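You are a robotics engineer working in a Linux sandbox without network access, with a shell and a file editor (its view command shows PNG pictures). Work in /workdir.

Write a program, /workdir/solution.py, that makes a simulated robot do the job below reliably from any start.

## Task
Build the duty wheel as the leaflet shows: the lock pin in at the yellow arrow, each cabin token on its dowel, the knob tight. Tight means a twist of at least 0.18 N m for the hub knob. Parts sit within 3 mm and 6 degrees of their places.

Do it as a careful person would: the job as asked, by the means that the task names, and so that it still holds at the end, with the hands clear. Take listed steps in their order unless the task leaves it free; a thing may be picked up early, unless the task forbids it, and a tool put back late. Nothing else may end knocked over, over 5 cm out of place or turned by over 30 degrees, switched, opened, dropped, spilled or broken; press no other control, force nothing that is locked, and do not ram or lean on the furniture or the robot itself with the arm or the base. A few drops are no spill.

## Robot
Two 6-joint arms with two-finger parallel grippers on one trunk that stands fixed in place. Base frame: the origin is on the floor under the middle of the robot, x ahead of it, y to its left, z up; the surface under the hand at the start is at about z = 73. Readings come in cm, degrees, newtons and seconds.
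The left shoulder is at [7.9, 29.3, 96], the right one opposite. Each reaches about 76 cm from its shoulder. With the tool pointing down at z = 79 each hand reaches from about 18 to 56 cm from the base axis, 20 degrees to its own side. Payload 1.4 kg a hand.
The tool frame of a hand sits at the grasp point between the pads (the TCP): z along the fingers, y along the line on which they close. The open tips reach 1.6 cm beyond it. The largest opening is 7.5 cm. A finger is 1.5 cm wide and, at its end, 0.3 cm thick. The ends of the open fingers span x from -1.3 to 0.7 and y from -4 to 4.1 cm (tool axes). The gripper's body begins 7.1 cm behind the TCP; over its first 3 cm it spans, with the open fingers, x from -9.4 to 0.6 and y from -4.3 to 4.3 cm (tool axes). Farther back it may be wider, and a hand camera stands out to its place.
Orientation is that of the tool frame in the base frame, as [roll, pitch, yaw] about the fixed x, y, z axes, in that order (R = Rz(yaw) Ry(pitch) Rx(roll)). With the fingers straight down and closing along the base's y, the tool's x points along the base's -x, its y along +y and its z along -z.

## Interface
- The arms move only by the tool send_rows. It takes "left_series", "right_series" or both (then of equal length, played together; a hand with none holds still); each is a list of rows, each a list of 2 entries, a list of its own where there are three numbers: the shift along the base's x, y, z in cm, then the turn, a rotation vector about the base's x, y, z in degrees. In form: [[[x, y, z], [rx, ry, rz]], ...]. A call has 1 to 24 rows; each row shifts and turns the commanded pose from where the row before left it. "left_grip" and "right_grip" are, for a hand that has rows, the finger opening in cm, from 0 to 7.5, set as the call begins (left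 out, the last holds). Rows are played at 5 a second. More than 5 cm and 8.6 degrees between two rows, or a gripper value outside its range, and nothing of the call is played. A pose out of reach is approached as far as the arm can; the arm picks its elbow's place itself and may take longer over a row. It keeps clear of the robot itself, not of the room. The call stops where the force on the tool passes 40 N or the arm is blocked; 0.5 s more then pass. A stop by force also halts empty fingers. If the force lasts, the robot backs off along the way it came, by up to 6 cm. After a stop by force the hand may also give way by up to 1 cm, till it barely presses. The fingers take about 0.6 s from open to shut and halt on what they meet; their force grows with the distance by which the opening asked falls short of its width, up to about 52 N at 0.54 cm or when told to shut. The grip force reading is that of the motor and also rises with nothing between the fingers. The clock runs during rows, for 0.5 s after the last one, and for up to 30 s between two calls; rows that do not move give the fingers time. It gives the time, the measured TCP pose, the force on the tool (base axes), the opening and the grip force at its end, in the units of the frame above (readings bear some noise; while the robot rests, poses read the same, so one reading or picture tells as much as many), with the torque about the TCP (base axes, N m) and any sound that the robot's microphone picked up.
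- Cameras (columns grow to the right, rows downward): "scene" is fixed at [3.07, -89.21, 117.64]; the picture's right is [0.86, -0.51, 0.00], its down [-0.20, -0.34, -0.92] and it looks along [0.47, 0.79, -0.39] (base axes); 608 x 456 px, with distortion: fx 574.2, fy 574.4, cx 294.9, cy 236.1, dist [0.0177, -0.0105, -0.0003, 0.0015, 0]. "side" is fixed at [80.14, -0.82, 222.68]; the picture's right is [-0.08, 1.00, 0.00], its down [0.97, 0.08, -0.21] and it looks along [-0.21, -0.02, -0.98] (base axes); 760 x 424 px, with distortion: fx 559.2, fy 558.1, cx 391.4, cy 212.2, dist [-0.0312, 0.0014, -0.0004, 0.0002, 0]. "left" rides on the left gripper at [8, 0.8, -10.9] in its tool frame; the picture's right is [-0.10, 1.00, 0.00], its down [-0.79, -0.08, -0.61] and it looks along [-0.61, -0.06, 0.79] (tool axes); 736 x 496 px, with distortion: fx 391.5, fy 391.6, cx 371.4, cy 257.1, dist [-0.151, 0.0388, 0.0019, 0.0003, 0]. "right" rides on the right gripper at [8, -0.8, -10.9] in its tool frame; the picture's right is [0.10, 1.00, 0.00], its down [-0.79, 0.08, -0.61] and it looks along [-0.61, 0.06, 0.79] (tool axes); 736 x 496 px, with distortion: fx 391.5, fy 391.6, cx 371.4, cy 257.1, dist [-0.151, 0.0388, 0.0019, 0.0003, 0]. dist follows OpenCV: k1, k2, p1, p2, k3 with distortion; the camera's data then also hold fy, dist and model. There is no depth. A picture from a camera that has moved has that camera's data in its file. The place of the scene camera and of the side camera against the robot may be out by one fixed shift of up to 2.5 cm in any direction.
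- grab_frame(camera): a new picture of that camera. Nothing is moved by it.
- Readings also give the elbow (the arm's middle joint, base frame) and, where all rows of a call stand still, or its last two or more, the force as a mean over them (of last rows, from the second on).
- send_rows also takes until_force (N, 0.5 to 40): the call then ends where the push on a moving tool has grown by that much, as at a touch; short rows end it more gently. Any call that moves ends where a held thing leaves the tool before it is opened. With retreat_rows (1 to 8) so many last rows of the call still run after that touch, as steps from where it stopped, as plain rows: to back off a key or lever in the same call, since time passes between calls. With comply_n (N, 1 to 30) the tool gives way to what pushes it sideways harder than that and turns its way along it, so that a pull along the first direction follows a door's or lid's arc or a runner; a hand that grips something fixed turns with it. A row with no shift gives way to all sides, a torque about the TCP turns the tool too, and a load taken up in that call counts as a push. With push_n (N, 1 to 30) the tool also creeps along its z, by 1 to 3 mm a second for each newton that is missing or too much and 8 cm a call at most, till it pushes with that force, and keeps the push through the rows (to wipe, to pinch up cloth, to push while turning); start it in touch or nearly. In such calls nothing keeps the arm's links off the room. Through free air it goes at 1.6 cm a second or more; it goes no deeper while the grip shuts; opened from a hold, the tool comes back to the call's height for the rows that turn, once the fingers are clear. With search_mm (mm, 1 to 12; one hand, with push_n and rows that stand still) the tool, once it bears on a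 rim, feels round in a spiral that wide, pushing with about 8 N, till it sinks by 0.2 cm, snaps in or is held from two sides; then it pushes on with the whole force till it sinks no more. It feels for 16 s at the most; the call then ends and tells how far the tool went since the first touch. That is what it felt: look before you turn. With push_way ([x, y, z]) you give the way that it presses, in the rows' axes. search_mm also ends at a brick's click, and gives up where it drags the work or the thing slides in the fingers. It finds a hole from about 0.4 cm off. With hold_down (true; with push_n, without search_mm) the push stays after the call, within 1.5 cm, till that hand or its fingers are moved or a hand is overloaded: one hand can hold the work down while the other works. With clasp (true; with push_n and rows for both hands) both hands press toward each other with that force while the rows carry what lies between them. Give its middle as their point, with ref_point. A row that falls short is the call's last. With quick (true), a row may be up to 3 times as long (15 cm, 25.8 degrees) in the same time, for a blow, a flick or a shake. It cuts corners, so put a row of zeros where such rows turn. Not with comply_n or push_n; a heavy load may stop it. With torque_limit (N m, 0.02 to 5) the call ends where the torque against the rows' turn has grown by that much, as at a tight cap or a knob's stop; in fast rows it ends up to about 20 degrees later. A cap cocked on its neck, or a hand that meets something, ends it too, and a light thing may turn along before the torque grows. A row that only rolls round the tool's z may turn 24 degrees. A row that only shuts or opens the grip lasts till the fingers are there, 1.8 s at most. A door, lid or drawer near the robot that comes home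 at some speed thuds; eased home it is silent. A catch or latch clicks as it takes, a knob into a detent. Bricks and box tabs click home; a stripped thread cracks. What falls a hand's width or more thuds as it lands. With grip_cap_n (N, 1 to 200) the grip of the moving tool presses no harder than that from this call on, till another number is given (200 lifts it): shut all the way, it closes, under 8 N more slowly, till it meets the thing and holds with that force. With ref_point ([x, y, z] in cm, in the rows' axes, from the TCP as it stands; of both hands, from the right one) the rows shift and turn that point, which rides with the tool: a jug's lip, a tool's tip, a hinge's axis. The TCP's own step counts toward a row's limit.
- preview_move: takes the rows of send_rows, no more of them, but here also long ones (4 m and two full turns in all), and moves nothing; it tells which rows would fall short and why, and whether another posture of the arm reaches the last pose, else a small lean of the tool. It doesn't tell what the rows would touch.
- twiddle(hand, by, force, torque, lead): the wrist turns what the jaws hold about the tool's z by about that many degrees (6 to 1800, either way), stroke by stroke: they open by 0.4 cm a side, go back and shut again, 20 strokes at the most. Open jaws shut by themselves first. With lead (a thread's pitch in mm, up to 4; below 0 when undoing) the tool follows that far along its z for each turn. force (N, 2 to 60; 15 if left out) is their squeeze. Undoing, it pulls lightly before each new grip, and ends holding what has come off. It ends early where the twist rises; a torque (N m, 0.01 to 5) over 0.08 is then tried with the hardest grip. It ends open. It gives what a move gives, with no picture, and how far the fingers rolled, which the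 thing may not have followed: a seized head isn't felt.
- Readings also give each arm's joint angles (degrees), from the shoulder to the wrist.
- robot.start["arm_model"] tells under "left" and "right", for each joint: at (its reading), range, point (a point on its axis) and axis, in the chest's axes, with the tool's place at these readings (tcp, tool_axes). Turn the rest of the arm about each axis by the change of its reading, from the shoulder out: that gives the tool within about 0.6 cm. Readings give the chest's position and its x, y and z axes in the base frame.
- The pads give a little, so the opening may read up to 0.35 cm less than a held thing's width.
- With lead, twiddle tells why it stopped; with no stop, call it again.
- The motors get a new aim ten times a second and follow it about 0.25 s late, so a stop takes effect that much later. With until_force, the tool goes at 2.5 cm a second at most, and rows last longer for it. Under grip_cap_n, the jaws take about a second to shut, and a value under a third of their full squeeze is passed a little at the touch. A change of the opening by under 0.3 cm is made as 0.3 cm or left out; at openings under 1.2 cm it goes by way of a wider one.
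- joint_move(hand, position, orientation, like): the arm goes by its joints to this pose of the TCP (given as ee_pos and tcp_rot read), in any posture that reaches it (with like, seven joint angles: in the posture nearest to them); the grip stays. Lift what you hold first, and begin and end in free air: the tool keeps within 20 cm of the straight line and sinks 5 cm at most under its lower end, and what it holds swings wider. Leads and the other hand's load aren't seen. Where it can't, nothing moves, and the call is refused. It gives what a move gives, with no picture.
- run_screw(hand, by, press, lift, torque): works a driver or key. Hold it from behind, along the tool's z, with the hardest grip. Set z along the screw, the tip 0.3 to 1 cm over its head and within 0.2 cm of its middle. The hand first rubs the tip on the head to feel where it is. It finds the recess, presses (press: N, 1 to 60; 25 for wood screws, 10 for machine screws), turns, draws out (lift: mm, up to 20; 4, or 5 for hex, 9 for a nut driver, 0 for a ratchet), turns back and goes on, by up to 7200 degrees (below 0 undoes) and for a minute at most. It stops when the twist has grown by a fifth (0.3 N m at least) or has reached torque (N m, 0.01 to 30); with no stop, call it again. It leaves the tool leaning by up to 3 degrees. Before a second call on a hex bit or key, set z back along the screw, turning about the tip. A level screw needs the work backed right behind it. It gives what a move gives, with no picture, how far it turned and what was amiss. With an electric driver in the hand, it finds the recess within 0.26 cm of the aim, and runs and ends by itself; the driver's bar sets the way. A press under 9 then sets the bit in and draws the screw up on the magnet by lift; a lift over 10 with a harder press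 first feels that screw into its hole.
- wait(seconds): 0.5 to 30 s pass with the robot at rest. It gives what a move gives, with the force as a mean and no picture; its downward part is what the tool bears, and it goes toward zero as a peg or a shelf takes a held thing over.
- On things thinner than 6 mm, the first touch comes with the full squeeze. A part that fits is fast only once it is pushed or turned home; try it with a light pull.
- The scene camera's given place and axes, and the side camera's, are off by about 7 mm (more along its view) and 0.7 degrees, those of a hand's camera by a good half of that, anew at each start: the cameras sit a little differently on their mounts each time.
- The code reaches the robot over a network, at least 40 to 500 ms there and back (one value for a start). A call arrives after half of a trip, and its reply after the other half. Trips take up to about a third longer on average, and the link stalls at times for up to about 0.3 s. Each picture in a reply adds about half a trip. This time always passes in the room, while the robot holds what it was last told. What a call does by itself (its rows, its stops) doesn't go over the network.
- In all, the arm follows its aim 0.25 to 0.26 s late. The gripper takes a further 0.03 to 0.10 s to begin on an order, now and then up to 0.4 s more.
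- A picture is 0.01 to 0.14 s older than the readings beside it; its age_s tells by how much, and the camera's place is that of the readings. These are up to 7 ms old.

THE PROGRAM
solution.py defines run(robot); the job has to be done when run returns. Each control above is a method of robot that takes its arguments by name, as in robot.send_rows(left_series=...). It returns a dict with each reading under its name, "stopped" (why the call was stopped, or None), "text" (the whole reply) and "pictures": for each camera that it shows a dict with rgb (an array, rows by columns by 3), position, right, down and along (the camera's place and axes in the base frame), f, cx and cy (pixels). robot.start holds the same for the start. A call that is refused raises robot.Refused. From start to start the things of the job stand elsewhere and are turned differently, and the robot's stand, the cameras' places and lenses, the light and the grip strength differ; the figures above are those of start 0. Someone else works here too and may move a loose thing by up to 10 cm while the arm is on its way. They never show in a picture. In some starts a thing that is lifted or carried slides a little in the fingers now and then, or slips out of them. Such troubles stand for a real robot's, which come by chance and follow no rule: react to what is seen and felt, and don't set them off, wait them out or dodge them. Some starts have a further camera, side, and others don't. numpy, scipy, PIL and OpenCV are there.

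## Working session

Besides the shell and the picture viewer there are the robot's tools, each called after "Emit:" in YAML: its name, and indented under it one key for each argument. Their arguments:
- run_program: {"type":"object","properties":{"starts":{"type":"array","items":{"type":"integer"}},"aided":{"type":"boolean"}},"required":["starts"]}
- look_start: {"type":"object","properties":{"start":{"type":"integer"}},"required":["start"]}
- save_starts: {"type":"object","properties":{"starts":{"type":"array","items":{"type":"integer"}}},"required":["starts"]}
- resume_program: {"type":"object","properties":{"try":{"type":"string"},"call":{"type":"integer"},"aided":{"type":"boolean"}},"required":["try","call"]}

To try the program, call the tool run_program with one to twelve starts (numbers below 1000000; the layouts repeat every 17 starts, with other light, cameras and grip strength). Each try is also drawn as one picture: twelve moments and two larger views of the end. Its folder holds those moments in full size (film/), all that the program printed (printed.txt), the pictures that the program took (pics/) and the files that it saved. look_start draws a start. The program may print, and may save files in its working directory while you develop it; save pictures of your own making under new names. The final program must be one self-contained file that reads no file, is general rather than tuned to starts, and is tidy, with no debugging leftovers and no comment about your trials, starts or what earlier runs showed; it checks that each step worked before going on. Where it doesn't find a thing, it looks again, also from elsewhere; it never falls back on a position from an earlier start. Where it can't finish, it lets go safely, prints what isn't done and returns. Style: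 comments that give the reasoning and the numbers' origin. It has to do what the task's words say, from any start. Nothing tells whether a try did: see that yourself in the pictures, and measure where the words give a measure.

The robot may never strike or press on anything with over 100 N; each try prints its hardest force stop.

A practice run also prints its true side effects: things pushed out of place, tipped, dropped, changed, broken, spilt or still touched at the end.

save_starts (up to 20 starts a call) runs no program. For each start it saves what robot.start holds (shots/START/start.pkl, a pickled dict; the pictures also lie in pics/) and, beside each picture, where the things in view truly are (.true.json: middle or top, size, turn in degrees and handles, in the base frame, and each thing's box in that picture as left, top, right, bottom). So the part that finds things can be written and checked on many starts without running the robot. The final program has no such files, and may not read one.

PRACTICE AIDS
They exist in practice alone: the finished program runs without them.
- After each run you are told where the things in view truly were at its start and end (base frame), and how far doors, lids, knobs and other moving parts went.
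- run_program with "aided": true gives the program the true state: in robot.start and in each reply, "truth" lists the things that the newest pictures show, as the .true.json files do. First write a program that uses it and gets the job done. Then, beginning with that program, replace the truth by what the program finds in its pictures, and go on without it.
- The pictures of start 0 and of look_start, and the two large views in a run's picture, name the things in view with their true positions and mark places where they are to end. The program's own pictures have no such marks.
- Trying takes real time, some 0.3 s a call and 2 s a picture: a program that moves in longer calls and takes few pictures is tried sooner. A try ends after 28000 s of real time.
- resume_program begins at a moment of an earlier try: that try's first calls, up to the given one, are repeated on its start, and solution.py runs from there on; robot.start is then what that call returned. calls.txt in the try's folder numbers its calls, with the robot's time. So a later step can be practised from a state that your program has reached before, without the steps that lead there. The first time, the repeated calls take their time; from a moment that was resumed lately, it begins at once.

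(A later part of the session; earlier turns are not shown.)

```bash
cd /workdir && wc -l src/* w/*.py | tail -50 && cat src/10_base.py src/20_view.py
```

```text
   122 src/10_base.py
   276 src/20_view.py
   205 src/30_things.py
   250 src/40_hand.py
    69 src/50_calibrate.py
   101 src/60_plan.py
   257 src/70_job.py
   509 src/80_work.py
    84 w/dev.py
    20 w/e1.py
    20 w/e2.py
    38 w/e3.py
    10 w/e4.py
    26 w/e5.py
    29 w/e6.py
    22 w/e7.py
    50 w/e8.py
    67 w/harness.py
    17 w/kin0.py
   163 w/mock.py
    12 w/mont.py
    34 w/off.py
    14 w/raw.py
  1856 w/sol.py
    15 w/t1.py
    11 w/t10.py
     8 w/t11.py
    16 w/t12.py
    34 w/t13.py
    10 w/t14.py
    23 w/t15.py
     6 w/t16.py
    16 w/t17.py
    23 w/t18.py
    19 w/t19.py
    25 w/t2.py
    21 w/t20.py
    16 w/t21.py
    15 w/t22.py
    18 w/t23.py
    41 w/t3.py
    32 w/t4.py
    25 w/t5.py
    20 w/t6.py
     8 w/t7.py
    45 w/t8.py
    17 w/t9.py
   154 w/vis.py
  4869 total
"""Build the duty wheel: spacer, disc, lock pin, six tokens, collar, knob."""
import collections
import copy
import functools
import itertools
from dataclasses import dataclass, replace

import cv2
import numpy as np
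from scipy.optimize import least_squares
from scipy.spatial.transform import Rotation

TABLE = 73.0
UP = np.array([0.0, 0.0, 1.0])


class Trouble(Exception):
    """A step went wrong in a way that a new look and a new attempt may mend."""


# ---------------------------------------------------------------- rotations

def turn(vector):
    """Matrix of a rotation vector in degrees."""
    return cv2.Rodrigues(np.radians(np.asarray(vector, float)))[0]


def turn_of(matrix):
    """Rotation vector of a matrix, in degrees."""
    return Rotation.from_matrix(matrix).as_rotvec(degrees=True)


def rot_x(a):
    return turn([a, 0, 0])


def rot_y(a):
    return turn([0, a, 0])


def rot_z(a):
    return turn([0, 0, a])


def wrap(angle):
    return (angle + 180) % 360 - 180


def norm(vector):
    return float(np.linalg.norm(vector))


def heading(vector):
    return float(np.degrees(np.arctan2(vector[1], vector[0])))


def angle_between(a, b):
    return float(np.degrees(np.arctan2(norm(np.cross(a, b)), np.dot(a, b))))


def turn_onto(a, b):
    """Smallest rotation that takes the unit vector a to the unit vector b."""
    axis = np.cross(a, b)
    return turn(axis / (norm(axis) + 1e-12) * angle_between(a, b))


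# --------------------------------------------------------------- kinematics
# Lengths and ranges are those of robot.start["arm_model"].  The six angles are
# counted alike for both arms: base, shoulder, elbow, wrist pitch, wrist swing, roll.

SHOULDER = {"left": np.array([6.0, 30.0, 96.0]), "right": np.array([6.0, -30.0, 96.0])}
UPPER_ARM, FOREARM, WRIST, TOOL = 26.4, np.array([24.5, 0, 6.0]), 7.4, np.array([4.4, 0, 16.63])
DOWN = np.diag([-1.0, 1.0, -1.0])
# A few degrees inside the stops, and the elbow 13 degrees short of straight, so that
# there is room for the command to lead the joint by its friction.
Q_LOW = np.array([-100.0, -80.0, 27.0, -83.0, -80.0, -113.0])
Q_HIGH = np.array([100.0, 110.0, 168.0, 83.0, 80.0, 113.0])


def tool_axes(yaw, pitch, roll=0.0):
    """Fingers down, their tips tilted by pitch toward the heading yaw."""
    return rot_z(yaw) @ rot_y(-pitch) @ rot_x(roll) @ DOWN


def forward(side, q):
    slope = q[1] + q[2] - 90
    hand = rot_y(slope + q[3] - 90)
    wrist = rot_y(q[1])[:, 2] * UPPER_ARM + rot_y(slope) @ FOREARM - hand[:, 2] * WRIST + [2, 0, 0]
    base = rot_z(q[0])
    axes = base @ hand @ rot_x(q[4]) @ rot_z(q[5]) @ DOWN
    return SHOULDER[side] + base @ wrist + axes @ TOOL, axes


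def inverse(side, place, axes):
    """Joint angles for a tool pose, or None where the arm is too short."""
    wrist = place - axes @ TOOL - SHOULDER[side]
    base = heading(wrist)
    m = rot_z(-base) @ axes @ DOWN
    hand = np.degrees(np.arctan2(m[0, 2], m[2, 2]))
    swing = np.degrees(np.arcsin(np.clip(-m[1, 2], -1, 1)))
    roll = np.degrees(np.arctan2(m[1, 0], m[1, 1]))
    x, _, z = rot_z(-base) @ wrist + rot_y(hand)[:, 2] * WRIST - [2, 0, 0]
    fore = norm(FOREARM)
    c = (x * x + z * z - UPPER_ARM ** 2 - fore ** 2) / (2 * UPPER_ARM * fore)
    if abs(c) > 1:
        return None
    bend = np.arccos(c)
    shoulder = np.degrees(np.arctan2(x, z) - np.arctan2(fore * np.sin(bend), UPPER_ARM + fore * c))
    elbow = np.degrees(bend + np.arctan2(FOREARM[2], FOREARM[0]))
    return np.array([base, shoulder, elbow, hand - shoulder - elbow + 180, swing, roll])


def jacobian(side, q, point=(0, 0, 0)):
    """Shift (cm) of a point of the tool and the tool's turn (degrees) for a degree of each joint."""
    place, axes = forward(side, q)
    columns = []
    for step in np.eye(6) * 0.01:
        place2, axes2 = forward(side, q + step)
        spin = axes2 @ axes.T
        columns.append(np.r_[place2 - place + (axes2 - axes) @ point,
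                             np.degrees([spin[2, 1], spin[0, 2], spin[1, 0]])] / 0.01)
    return np.array(columns).T


# ----------------------------------------------------------------- pictures

# The table in cells of half a centimetre; rows run along y, columns along x.
CELL = 0.5
GRID = np.stack(np.meshgrid(np.arange(10, 100, CELL), np.arange(-75, 75, CELL), [0.0]), -1)[:, :, 0]


class View:
    """A picture with the pose of its camera; the colours are balanced on the table's."""

    def __init__(self, picture, place, axes, gain=1.0, hidden=None):
        self.place, self.axes = place, axes
        self.focal = np.array([picture["f"], picture.get("fy", picture["f"])])
        self.middle = np.array([picture["cx"], picture["cy"]])
        self.dist = np.array(picture.get("dist", [0] * 5), float)
        # The slight blur takes out most of the grain and leaves edges where they are.
        self.rgb = cv2.GaussianBlur(np.float32(picture["rgb"] * gain), (0, 0), 0.7)
        self.hidden = np.zeros(self.rgb.shape[:2], np.float32) if hidden is None else hidden
        self.masks = {}

    def within(self, frame):
        """The same view, with the camera's pose given in another frame."""
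        other = copy.copy(self)
        other.place, other.axes = frame.local(self.place), frame.axes.T @ self.axes
        return other

    def project(self, points):
        c = (np.asarray(points, float) - self.place) @ self.axes
        depth = np.maximum(c[..., 2], 1e-3)
        x, y = np.clip(c[..., 0] / depth, -3, 3), np.clip(c[..., 1] / depth, -3, 3)
        r = np.minimum(x * x + y * y, 3)
        k1, k2, p1, p2 = self.dist[:4]
        g = 1 + k1 * r + k2 * r * r
        return np.stack([x * g + 2 * p1 * x * y + p2 * (r + 2 * x * x),
                         y * g + 2 * p2 * x * y + p1 * (r + 2 * y * y)], -1) * self.focal + self.middle

    def on_level(self, pixel, z):
        """Where a pixel's ray meets the level z; None if it does not."""
        lens = np.array([[self.focal[0], 0, self.middle[0]], [0, self.focal[1], self.middle[1]], [0, 0, 1]])
        flat = cv2.undistortPointsIter(np.array([[pixel]], float), lens, self.dist, None, None, (3, 30, 1e-8))
        ray = self.axes @ np.r_[flat.ravel(), 1]
        return self.place + ray * (z - self.place[2]) / ray[2] if ray[2] < -0.05 else None

    def sees(self, points):
        pixels = self.project(points)
        height, width = self.hidden.shape
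        inside = ((pixels > 4) & (pixels < [width - 5, height - 5])).all(-1)
        ahead = (np.asarray(points) - self.place) @ self.axes[:, 2] > 3
        return inside & ahead & (sample(self.hidden, pixels) < 0.5)

    def mask(self, colour):
        if colour not in self.masks:
            self.masks[colour] = np.float32(COLOURS[colour](*self.channels()))
        return self.masks[colour]

    def contrast(self, colour):
        if (colour,) not in self.masks:
            self.masks[(colour,)] = sum(share * channel for share, channel in zip(CONTRAST[colour], self.channels()))
        return self.masks[(colour,)]

    def channels(self):
        """Red over green, blue over green and brightness, as logarithms."""
        if "channels" not in self.masks:
            r, g, b = cv2.split(np.log(self.rgb + 10))
            self.masks["channels"] = (r - g, b - g, (r + g + b) / 3)
        return self.masks["channels"]

    def lightness(self, channel=0):
        """Logarithm of one channel: its steps are the same in light and in shade."""
        if channel not in self.masks:
            self.masks[channel] = np.log(self.rgb[..., channel] + 20)
        return self.masks[channel]

    def plan(self, image, z):
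        """The image as seen from straight above on the level z, and which cells are in view."""
        cells = GRID + z * UP
        return sample(image, self.project(cells)), self.sees(cells)


# The table is scaled to this colour.  The classes are drawn round the clusters that the
# materials then form in View.channels, with room for shade and glare.
TABLE_RGB = np.array([125.0, 100.0, 65.0])
COLOURS = {
    "red": lambda r, b, y: (r > 0.45) & (r + b > 0.27) & (b < 0.05),
    "orange": lambda r, b, y: (b < -0.75) & (r > np.minimum(0.45 - 0.14 * b, 0.66)) & (r < 1) & (y > 3.5),
    "yellow": lambda r, b, y: (b < -0.8) & (r < 0.38) & (r > 0),
    "green": lambda r, b, y: (r < -0.08) & (b < -0.42),
    "blue": lambda r, b, y: (b > 0.15) & (r < 0.1),
    "purple": lambda r, b, y: (b > 0.12) & (r > 0.22),
    "brass": lambda r, b, y: (b < -0.72) & (r > 0.25) & (r < 0.7),
    "black": lambda r, b, y: (r > -0.04) & (r < 0.42) & (b < 0.1) & ((b > -0.4) | (y < 3.6))
                             & (y < 4.12 + 1.5 * np.maximum(b + 0.28, 0)),
    "board": lambda r, b, y: (r < -0.05) & (b > -0.4) & (b < 0) & (y < 4.8),
    "cream": lambda r, b, y: (r > -0.1) & (r < 0.26) & (b > -0.34) & (b < -0.14) & (y > 4.5),
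    "paper": lambda r, b, y: (np.abs(r) < 0.2) & (b > -0.22) & (y > 4.75),
    "table": lambda r, b, y: (r > 0.08) & (r < 0.36) & (b < -0.32) & (b > -0.6) & (y > 4.1),
}
# Mixtures of the same channels that are higher on a part than on table, board or disc, shaded or not.
CONTRAST = {"red": (1, 0.3, 0), "orange": (0.5, -0.7, 0), "yellow": (0, -1, 0), "green": (-0.8, -0.5, 0),
            "blue": (-0.4, 0.9, 0), "purple": (0.4, 0.9, 0), "brass": (0, -0.8, -0.5), "black": (0.5, 0.3, -1)}


def sample(image, pixels):
    flat = np.float32(pixels).reshape(-1, 2)
    padded = np.resize(flat, (len(flat) // 1024 + 1, 1024, 2))  # remap wants a map of modest sides
    values = cv2.remap(image, padded, None, cv2.INTER_LINEAR, borderMode=cv2.BORDER_REPLICATE)
    return values.reshape((-1,) + image.shape[2:])[:len(flat)].reshape(pixels.shape[:-1] + image.shape[2:])


def find_edges(view, marks, pixels, normals, reach):
    """How far along each normal the key image falls by more than floor, to a fraction of a pixel."""
    t = np.arange(-reach - 1, reach + 1.01, 0.5)
    profile = sample(marks.key, pixels[:, None] + normals[:, None] * t[:, None])
    fall, t, floor = profile[:, :-4] - profile[:, 4:], t[2:-2], marks.floor
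    if marks.either_way:
        fall = np.abs(fall)
    # A near edge that is clear enough beats a stronger one farther off.
    best = (np.minimum(fall, 4 * floor + 0.2 * fall) * np.exp(-0.5 * (t / reach) ** 2)).argmax(1)
    offset, found = t[best], fall[np.arange(len(best)), best] > floor
    s = np.arange(-2.5, 2.51, 0.5)
    between = s[1:] - 0.25
    for _ in range(2):  # the middle of the colour change, which no threshold biases
        colours = sample(view.rgb, pixels[:, None] + normals[:, None] * (offset[:, None] + s)[..., None])
        change = (np.diff(colours, axis=1) * (colours[:, 8] - colours[:, 2])[:, None]).sum(-1)
        weight = np.maximum(change, 0) ** 2 * np.exp(-0.5 * (between / 1.8) ** 2) + 1e-9
        offset = offset + weight @ between / weight.sum(1)
    return offset, found & (np.abs(offset) < reach + 1)


@dataclass
class Marks:
    """Points on a thing's edges, in its own frame, and the image in which those edges show.

    Seen from the camera, the key image is higher by floor or more on the left of the tangents.
    """

    points: np.ndarray
    tangents: np.ndarray
    key: np.ndarray
    floor: float
    weight: float = 1.0
    either_way: bool = False

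    def moved(self, pose):
        return replace(self, points=pose.at(self.points), tangents=self.tangents @ pose.axes.T)

    def without(self, view, pose, hidden):
        shown = sample(hidden, view.project(pose.at(self.points))) < 0.5
        return replace(self, points=self.points[shown], tangents=self.tangents[shown])


class Pose:
    """Where a thing stands; after a fit also which share of its edges were found, and how well."""

    def __init__(self, place, axes=np.eye(3)):
        self.place, self.axes = np.array(place, float), axes
        self.share, self.count, self.spread = 0.0, 0, np.full(6, np.inf)

    def at(self, points):
        return np.asarray(points, float) @ self.axes.T + self.place

    def local(self, points):
        return (np.asarray(points, float) - self.place) @ self.axes

    def __mul__(self, other):
        return Pose(self.at(other.place), self.axes @ other.axes)

    def inverse(self):
        return Pose(-self.place @ self.axes, self.axes.T)

    @property
    def yaw(self):
        return heading(self.axes[:, 0])

    @property
    def lean(self):
        return angle_between(self.axes[:, 2], UP)


def match_edges(view, pose, marks, reach, covered):
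    """For each visible mark: its point, the edge found for it, the normal there and a weight."""
    rows = []
    for m in marks:
        world = pose.at(m.points)
        shown = view.sees(world)
        if covered is not None:
            shown &= sample(covered, view.project(world)) < 0.5
        if not shown.any():
            continue
        pixels = view.project(world[shown])
        along = view.project(world[shown] + 0.01 * m.tangents[shown] @ pose.axes.T) - pixels
        normals = along[:, ::-1] * [-1, 1] / (np.linalg.norm(along, axis=1, keepdims=True) + 1e-12)
        offset, found = find_edges(view, m, pixels, normals, reach)
        rows.append(np.c_[m.points[shown], pixels + normals * offset[:, None], normals, found * m.weight])
    return np.vstack(rows) if rows else np.zeros((0, 8))


def fit(view, guess, marks_for, leeway, reaches, covered=None):
    """Move a model until its marks lie on the picture's edges.

    leeway is how far the guess may be out: three shifts in cm, three turns in degrees.
    Edges are sought within each of the reaches (pixels) in turn.
    """
    pose = Pose(guess.place, guess.axes)
    prior = 1 / np.array(leeway, float) ** 2
    for reach in reaches:
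        rows = match_edges(view, pose, marks_for(pose), reach, covered)
        if len(rows) < 6:
            return Pose(guess.place, guess.axes)
        points, targets, normals, weights = rows[:, :3], rows[:, 3:5], rows[:, 5:7], rows[:, 7]
        for _ in range(4):
            world = pose.at(points)
            pixels = view.project(world)
            miss = ((targets - pixels) * normals).sum(1)
            slope = np.stack([((view.project(world + e) - pixels) * normals).sum(1) * 1000
                              for e in np.eye(3) / 1000], 1)
            slope = np.c_[slope, np.radians(np.cross(world - pose.place, slope))]
            # Edges more than half the reach off are most likely another thing's.
            w = weights / (1 + (2 * miss / reach) ** 2) ** 2 / (reach / 4) ** 2
            stiffness = slope.T @ (slope * w[:, None]) + np.diag(prior)
            back = np.r_[guess.place - pose.place, turn_of(guess.axes @ pose.axes.T)]
            step = np.linalg.solve(stiffness, slope.T @ (w * miss) + prior * back)
            pose.place, pose.axes = pose.place + step[:3], turn(step[3:]) @ pose.axes
    good = (weights > 0) & (np.abs(miss) < 1.5)
    pose.count, pose.share = int(good.sum()), float(good.mean())
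    pose.spread = np.sqrt(np.diag(np.linalg.inv(stiffness)))
    pose.rows, pose.miss = rows, miss
    return pose


def line(a, b, count):
    a, b = np.array(a, float), np.array(b, float)
    return a + np.outer((np.arange(count) + 0.5) / count, b - a), np.tile((b - a) / norm(b - a), (count, 1))


def circle(radius, z, count, middle=(0, 0)):
    a = np.arange(count) * 2 * np.pi / count
    return (np.c_[middle[0] + radius * np.cos(a), middle[1] + radius * np.sin(a), np.full(count, z)],
            np.c_[-np.sin(a), np.cos(a), np.zeros(count)])


def joined(pieces):
    return np.vstack([p[0] for p in pieces]), np.vstack([p[1] for p in pieces])


def lathe(profile, middle=(0, 0), count=72):
    """Points on a round thing with this profile of (radius, height)."""
    return np.vstack([circle(radius, z, count, middle)[0] for radius, z in profile])


def outline(view, pose, profile, middle=(0, 0), spacing=4.0):
    """Points and tangents, some pixels apart, on the outline of a convex round thing."""
    points = lathe(profile, middle)
    c = (pose.at(points) - view.place) @ view.axes
    flat = c[:, :2] / np.maximum(c[:, 2:], 0.5) * view.focal
    hull = cv2.convexHull(np.float32(flat), clockwise=True, returnPoints=False).ravel()
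    hull = np.r_[hull, hull[0]]
    run = np.r_[0, np.cumsum(np.linalg.norm(np.diff(flat[hull], axis=0), axis=1))]
    at = np.linspace(0, run[-1], int(np.clip(run[-1] / spacing, 16, 160)), endpoint=False)
    piece = np.searchsorted(run, at, side="right") - 1
    start, way = points[hull[piece]], points[hull[piece + 1]] - points[hull[piece]]
    part = (at - run[piece]) / (run[piece + 1] - run[piece])
    return start + way * part[:, None], way / np.linalg.norm(way, axis=1, keepdims=True)


def paint(view, canvas, points):
    """Fill the convex shape of these points into a mask."""
    if ((points - view.place) @ view.axes[:, 2]).max() > 1:
        cv2.fillConvexPoly(canvas, cv2.convexHull(np.int32(view.project(points).round())), 1)
    return canvas


def grown(mask, pixels):
    return cv2.dilate(mask, cv2.getStructuringElement(cv2.MORPH_ELLIPSE, (2 * pixels + 1,) * 2))
```

```bash
cd /workdir && cat src/40_hand.py src/60_plan.py
```

```text
# --------------------------------------------------------------------- hand

# A finger's outline as the hand camera sees it, in tool axes with y from the pad's face.
FINGER = np.array([[0.49, 1.81, -3.59], [0.48, 0.76, -1.04], [0.46, 0.28, 1.7],
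                   [0.46, 0.02, 1.76], [-0.9, -0.03, 1.45], [-4.06, 0.13, -2.15]])
TIP = np.array([0.0, 0.0, 1.6])
OPEN = 7.5
# How far (degrees) the command has to lead each joint to move it up or down its range.
# These are first values; each hand goes on to learn its own.
FRICTION = {1: np.array([0.35, 1.3, 0.95, 1.3, 1.0, 0.85]), -1: np.array([0.35, 2.0, 1.05, 1.3, 1.0, 0.85])}
RUN_UP = np.array([0.6, 0.9, 0.9, 0.9, 0.9, 0.9])  # degrees that take up a joint's backlash, with a margin


def lens_mount(side):
    """Place and axes of a hand camera in its tool frame, as drawn."""
    s = 1 if side == "left" else -1
    u, _, vt = np.linalg.svd([[-0.0977 * s, -0.787, -0.6091], [0.9952, -0.0772 * s, -0.06 * s], [0, -0.6121, 0.7908]])
    return np.array([8, 0.8 * s, -10.9]), u @ vt


def finger_marks(view, opening):
    pieces = []
    for s in (1, -1):
        corners = (FINGER + [0, opening / 2, 0]) * [1, s, 1]
        for k, count in ((0, 8), (1, 8), (3, 5), (4, 8)):
            a, b = corners[k:k + 2][::s]
            pieces.append(line(0.88 * a + 0.12 * b, 0.12 * a + 0.88 * b, count))
    return [Marks(*joined(pieces), -view.lightness(0), 0.12)]


class Hand:
    """One arm: its true pose from readings and calibration, and moves that allow for its friction."""

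    def __init__(self, robot, side):
        self.robot, self.side = robot, side
        self.offsets = np.zeros(6)  # true joint angles less the read ones
        self.lens_place, self.lens_axes = lens_mount(side)
        self.gain = None
        self.lead = {way: values.copy() for way, values in FRICTION.items()}
        self.ways, self.goal = np.ones(6), None
        self.note(robot.start)
        self.command, self.astray = forward(side, self.read), False

    def note(self, reply):
        """Take in a reply's readings.  The pose is given in finer steps than the angles, so both are used."""
        a, s = reply[self.side + "_joint angles"], 1 if self.side == "right" else -1
        q = np.array([s * a[0], a[1], a[3], a[4], s * (90 - a[5]), -s * a[6]], float)
        place, axes = forward(self.side, q)
        given = Rotation.from_euler("xyz", reply[self.side + "_tcp_rot"], degrees=True).as_matrix()
        miss = np.r_[reply[self.side + "_ee_pos"] - place, turn_of(given @ axes.T), np.zeros(6)]
        weight = np.r_[[4.0] * 3, [1.0] * 9]
        slope = np.vstack([jacobian(self.side, q), np.eye(6)])
        self.read = q + np.linalg.lstsq(slope * weight[:, None], miss * weight, rcond=None)[0]
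        self.opening = reply[self.side + "_grip_width"]
        self.reply = reply

    @property
    def q(self):
        return self.read + self.offsets

    @property
    def pose(self):
        return Pose(*forward(self.side, self.q))

    def joints_for(self, point, place, axes):
        """True joint angles that bring a point of the tool to a place; None if out of range."""
        q = inverse(self.side, place - axes @ point, axes)
        return q if q is not None and (q > Q_LOW).all() and (q < Q_HIGH).all() else None

    # ---- seeing

    def look(self):
        return self.view_of(self.robot.grab_frame(camera=self.side)["pictures"][self.side], self.q)

    def view_of(self, picture, q):
        tool = Pose(*forward(self.side, q))
        view = View(picture, tool.at(self.lens_place), tool.axes @ self.lens_axes)
        hidden = np.zeros_like(view.hidden)
        corners = np.vstack([FINGER[::-1], [[0.4, 2.6, -4.8], [0.4, 2.7, -6.5], [0.4, -0.1, -6.5], [-8, 0, -6.5]]])
        for s in (1, -1):
            finger = tool.at((corners + [0, self.opening / 2, 0]) * [1, s, 1])
            for convex in ([1, 2, 3, 4], [0, 1, 4, 5, 8], [0, 5, 6, 7, 8, 9]):
                paint(view, hidden, finger[convex])
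        hidden[int(view.project(tool.at([0.4, 0, -5.6]))[1]):] = 1  # the gripper's body
        view.hidden = grown(hidden, 4)
        if self.gain is None:
            self.gain = table_gain(view)
        view.rgb *= self.gain
        view.picture, view.read, view.tool, view.gain = picture, q - self.offsets, tool, self.gain
        return view

    def find_lens(self, pictures):
        """The camera sits some millimetres off its drawn place; the open fingers show by how much."""
        drawn, shifts = lens_mount(self.side), []
        for picture in pictures:
            view = View(picture, *drawn)
            pose = fit(view, Pose([0, 0, 0]), lambda _: finger_marks(view, OPEN),
                       [0.5] * 3 + [1e-3] * 3, (25, 14, 8, 4, 3))
            shifts.append((pose.share, pose.place))
        shifts.sort(key=lambda entry: -entry[0])
        self.lens_place = drawn[0] - np.median([shift for _, shift in shifts[:max(3, len(shifts) // 2)]], axis=0)

    # ---- moving

    def send(self, commands, opening=None, **options):
        """Play true joint angles as rows, one a row, with more in between where a row would be too long."""
        rows = []
        for q in commands:
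            place, axes = forward(self.side, q - self.offsets)
            count = int(max(norm(place - self.command[0]) / 4.9, norm(turn_of(axes @ self.command[1].T)) / 8.4)) + 1
            for left in range(count, 0, -1):
                # Rows are rounded here, so that the command kept here stays that of the robot.
                shift = np.round((place - self.command[0]) / left, 2)
                spin = np.round(turn_of(axes @ self.command[1].T) / left, 1)
                rows.append([shift.tolist(), spin.tolist()])
                self.command = self.command[0] + shift, turn(spin) @ self.command[1]
        if opening is not None:
            options[self.side + "_grip"] = float(np.clip(opening, 0, OPEN))
        for first in range(0, len(rows), 24):
            self.note(self.robot.send_rows(**{self.side + "_series": rows[first:first + 24]}, **options))
            if self.reply["stopped"] or "out of reach" in self.reply["text"]:
                self.command, self.astray = forward(self.side, self.read), True
                raise Trouble(f"the {self.side} arm was stopped: {self.reply['stopped'] or 'out of reach'}")

    @property
    def rest(self):
        """The command in the middle of each joint's dead band, where nothing drives it."""
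        return self.q + (FRICTION[1] - FRICTION[-1]) / 2

    def leads(self, ways):
        return np.where(ways > 0, self.lead[1], -self.lead[-1])

    def follow(self, path, opening=None, **options):
        """Follow true joint angles, each joint led by as much as its friction holds it back."""
        path = np.array(path)
        ways = np.zeros_like(path)
        for joint in range(6):
            # A joint is only driven while it has 0.15 degrees or more to go in one direction.
            steps = np.diff(np.r_[self.q[joint], path[:, joint]])
            row = 0
            for way, run in itertools.groupby(np.sign(steps)):
                count = len(list(run))
                ways[row:row + count, joint] = way * (abs(steps[row:row + count].sum()) > 0.15)
                row += count
        slack = self.rest - self.q
        leads = np.where(ways != 0, self.leads(ways), slack)
        self.send([self.rest + 0.8 * (leads[0] - slack), *(path + leads), path[-1] + leads[-1]], opening, **options)

    def glide(self, q, opening=None):
        """Go straight through joint space, slowing at both ends."""
        self.follow(joint_path(self.side, self.q, q), opening)

    def reach(self, point, place, axes):
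        """Like joints_for, but up to the very limits: for poses near one that was planned."""
        q = inverse(self.side, place - axes @ point, axes)
        if q is None:
            raise Trouble("a place is out of reach")
        return q

    def slide(self, point, place, axes=None, step=1.5, spin_step=7.5, **options):
        """Take a point of the tool along a straight line, by step (cm) and spin_step (degrees) a row at most."""
        start = self.pose
        spin = np.zeros(3) if axes is None else turn_of(axes @ start.axes.T)
        way = place - start.at(point)
        self.follow([self.reach(point, start.at(point) + way * part, turn(spin * part) @ start.axes)
                     for part in eased(max(norm(way) / step, norm(spin) / spin_step))], **options)

    def twist(self, point, place, axes, by, shift=0.0, step=7.5):
        """From this pose, turn about the vertical through a point of the tool, shifting evenly on the way."""
        self.follow([self.reach(point, place + shift * part, rot_z(by * part) @ axes)
                     for part in eased(abs(by) / step)])

    def lower(self, point, place, axes, rise, sink=0.0):
        """Bring a point of the tool down to a place from so high above it, and on by sink.

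        Friction leaves a joint anywhere in a band of 1 to 3 degrees, but the same run-up
        leaves the fingertips at the same spot to half a millimetre.  So every joint gets one.
        """
        end = self.reach(point, place, axes)
        # A nearly straight elbow only lands true if it is still opening, so that arm comes in aslant.
        slant = UP - rot_z(end[0]) @ [0.35, 0, 0] * (end[2] < 46)

        def joints(height):
            return self.reach(point, place + height * (slant if height > 0 else UP), axes)

        # Joints that the way down hardly turns keep their direction from the last time.
        # They are set back, and catch up in its first 1.2 cm.
        last = end - joints(1.5)
        ways = self.ways = np.where(np.abs(last) > 0.15, np.sign(last), self.ways)
        setback = -ways * np.maximum(RUN_UP - ways * last, 0)
        top = joints(rise) + setback
        there, ahead = self.leads(top - self.q), self.leads(ways)
        rows = [q + there for q in joint_path(self.side, self.q, top)]
        rows += [top + there + share * (ahead - there) for share in (0, 0.4, 0.7, 0.9)]
        rows += [joints(rise - way) + setback * max(1 - way / 1.2, 0) + ahead
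                 for way in (rise + sink) * eased((rise + sink) / 0.7)]
        self.send(rows + rows[-1:])
        self.goal = end, point, place

    def learn(self):
        """Add what each joint fell short in the last lower(), if that ended in free air, to its lead."""
        end, point, place = self.goal
        # Half of a small miss is chance; a large one comes from the new posture or load.
        share = np.interp(norm(place - self.pose.at(point)), [0.1, 0.3], [0.55, 0.9])
        for way in (1, -1):
            lead = self.lead[way] + (self.ways == way) * way * share * (end - self.q)
            self.lead[way] = np.clip(lead, FRICTION[way] - 1.3, FRICTION[way] + 1.3)

    def rehearse(self, point, place, axes):
        """Come down as if to this place, but stop 0.7 cm over it and learn from that."""
        self.lower(point, place + 0.7 * UP, axes, 1.8)
        self.learn()

    def grip(self, opening, rows=4, **options):
        """Open or shut the fingers with the arm at rest."""
        self.send([self.rest] * rows, opening, **options)

    def regain(self):
        """After a stop the robot's command is only roughly known; a move to a given pose sets it anew."""
        place, axes = forward(self.side, self.rest - self.offsets)
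        angles = Rotation.from_matrix(axes).as_euler("xyz", degrees=True).round(1)
        self.note(self.robot.joint_move(hand=self.side, position=place.round(2).tolist(), orientation=angles.tolist(),
                                        like=list(self.reply[self.side + "_joint angles"])))
        self.command = place.round(2), Rotation.from_euler("xyz", angles, degrees=True).as_matrix()
        self.lead = {way: values.copy() for way, values in FRICTION.items()}
        self.astray = False


def eased(rows):
    """Shares of a way, row by row: as fast as if it took so many rows, but gentle at both ends."""
    count = int(np.ceil(rows)) + 2
    speed = np.minimum(np.minimum(np.arange(count) + 1, np.arange(count)[::-1] + 0.5) / 2, 1)
    return np.cumsum(speed) / speed.sum()


def joint_path(side, a, b):
    stops = [forward(side, a + (b - a) * part) for part in np.linspace(0, 1, 6)]
    rows = max(max(norm(q[0] - p[0]) / 4, norm(turn_of(q[1] @ p[1].T)) / 7.5) for p, q in zip(stops, stops[1:])) * 5
    return [a + (b - a) * part for part in eased(rows)]


def table_gain(view):
    """Factors that bring the table, the commonest tan colour in front of the robot, to TABLE_RGB."""
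    colours, seen = view.plan(view.rgb, TABLE)
    colours = colours[seen & (np.abs(GRID[..., 1]) < 50) & (GRID[..., 0] > 20) & (GRID[..., 0] < 75)]
    r, g, b = colours.T
    tan = colours[(r > 1.05 * g) & (r < 1.5 * g) & (r > 1.3 * b)]
    return np.float32(TABLE_RGB / np.median(tan, axis=0)) if len(tan) else np.ones(3, np.float32)


# ----------------------------------------------------------------- planning

class Solid:
    """An upright prism over a convex outline: something that the hand has to keep clear of."""

    def __init__(self, corners, top, taper=0.0):
        hull = cv2.convexHull(np.float32(corners)[:, :2].copy())[:, 0].astype(float)
        sides = np.roll(hull, -1, 0) - hull
        self.normals = sides[:, ::-1] * [1, -1] / np.linalg.norm(sides, axis=1, keepdims=True)
        self.distances = (self.normals * hull).sum(1)
        self.top, self.taper = top, taper

    def gap(self, points):
        beside = (points[:, :2] @ self.normals.T - self.distances).max(1) + self.taper * (points[:, 2] - TABLE)
        return float(np.maximum(beside, points[:, 2] - self.top).min())


def round_solid(pose, profile):
    return Solid(pose.at(lathe(profile, count=12)), pose.place[2] + profile[-1][1])


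def slab(near, far, top):
    return Solid([[near, -99], [far, -99], [far, 99], [near, 99]], top)


# The deck that the arms stand on and the arms' bases, with the margin that preview_move shows the robot to keep.
BODY = [slab(-20, 16.3, 84.8), slab(-20, 12.5, 100)]


@functools.lru_cache(maxsize=64)
def hand_points(opening):
    """Points on fingers, gripper body and camera, in tool axes."""
    points = []
    for z in (1.7, 1.0, 0.3, -0.4, -1.1, -2.2, -3.6, -5.0, -6.5):
        thick = np.interp(-z, [-1.7, 1.04, 3.59, 4.8], [0.3, 0.8, 1.8, 2.6])
        back = np.interp(-z, [-1.7, -1.45, 2.15, 6.5], [-0.2, -0.9, -4.1, -8])
        for x, y in ((0.5, 0), (0.5, thick), (0.25 + back / 2, 0), (0.25 + back / 2, thick), (back, 0), (back, 0.4)):
            points += [(x, s * (y + opening / 2), z) for s in (1, -1)]
    points += itertools.product((-9.4, -4.4, 0.6), (-5, -2.5, 0, 2.5, 5), (-7.1, -12))
    camera = [(2, -9.6), (4, -10.5), (6.3, -10.5), (8, -10.5), (9.7, -9.5), (11.1, -11.4), (7.7, -14)]
    return np.array(points + [(x, y, z) for x, z in camera for y in (-2.9, -1, 1, 2.9)], float)


class Grasp:
    """How a part stands in a hand that is pitched forward, and so has to be pitched to set it down."""

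    # Width between the pads, opening to pass over it, and the fingertips' height over the part's foot.
    # The tips go as low as a thin part needs; on the pin they stay above the top of its holder.
    SIZES = {**{name: (4.2, 5.8, 0.35) for name in TOKENS},
             "spacer": (5.0, 6.6, 0.15), "collar": (2.8, 4.4, 0.15), "knob": (3.4, 5.0, 0.45),
             "disc": (3.2, 5.0, 1.15), "pin": (1.8, 3.6, 3.8)}

    def __init__(self, hand, name, pitch):
        self.hand, self.name, self.pitch = hand, name, pitch
        self.width, self.opening, self.height = self.SIZES[name]
        if pitch > 50 and name == "pin":  # the camera then hangs below the fingertips
            self.height += 0.6
        up = self.axes(0).T @ UP
        # The part's axis crosses the middle of the pad's end; the more the hand is pitched, the
        # nearer that has to be to the corner which then hangs lowest.
        through = TIP + [-0.2 + 0.012 * min(pitch, 47), 0, 0]
        self.foot = through - up * (((through - FINGER) @ up).max() + self.height)
        self.held = None  # the part's pose in the tool frame, while it is in the fingers
        self.origin = None  # where and at what yaw it was picked up

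    def axes(self, yaw):
        return tool_axes(yaw, self.pitch)

    @property
    def rise(self):
        """Height from which the open fingers come down, clear of the part's top while they still sway."""
        return max(HEIGHT[self.name] - self.height + 1.3, 2.5)

    def stance(self, place, yaw, solids, opening, rise):
        """Cost of holding the part at this place with the hand at this yaw; infinite if it cannot."""
        axes = self.axes(yaw)
        low = self.hand.joints_for(self.foot, place, axes)
        if low is None or self.hand.joints_for(self.foot, place + rise * UP, axes) is None:
            return np.inf
        points = (hand_points(opening) - self.foot) @ axes.T + place
        # What is behind the fingers gets 0.7 cm more room, for it sways more and is not seen.
        points[:, 2] -= 0.7 * (hand_points(opening)[:, 2] < -4)
        room = min(solid.gap(points) for solid in solids)
        if room < 0.05 or points[:, 2].min() < TABLE - 0.3:
            return np.inf
        near_limit = np.maximum(8 - np.minimum(low - Q_LOW, Q_HIGH - low), 0).sum()
        stretch = max(62 - low[2], 0) / 20  # a straight arm aims worse
        aside = wrap(yaw - bearing(self.hand.side, place)) / 70
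        return aside ** 2 + 3 * max(1 - room, 0) ** 2 + 0.04 * near_limit + stretch ** 2

    def stances(self, place, solids, opening, rise):
        """Cost and yaw of all stances that serve, cheapest first."""
        yaws = bearing(self.hand.side, place) + np.r_[-100:101:10, -15:16:10]
        costs = [self.stance(place, yaw, solids, opening, rise) for yaw in yaws]
        return sorted((cost, yaw) for cost, yaw in zip(costs, yaws) if cost < np.inf)


# Leaning back gets the camera clear of the deck; leaning forward adds reach, until it would touch the table.
PITCHES = (-30, -15, 0, 8, 15, 20, 25, 30, 35, 40, 44, 47, 50, 54, 57, 60, 63)
```

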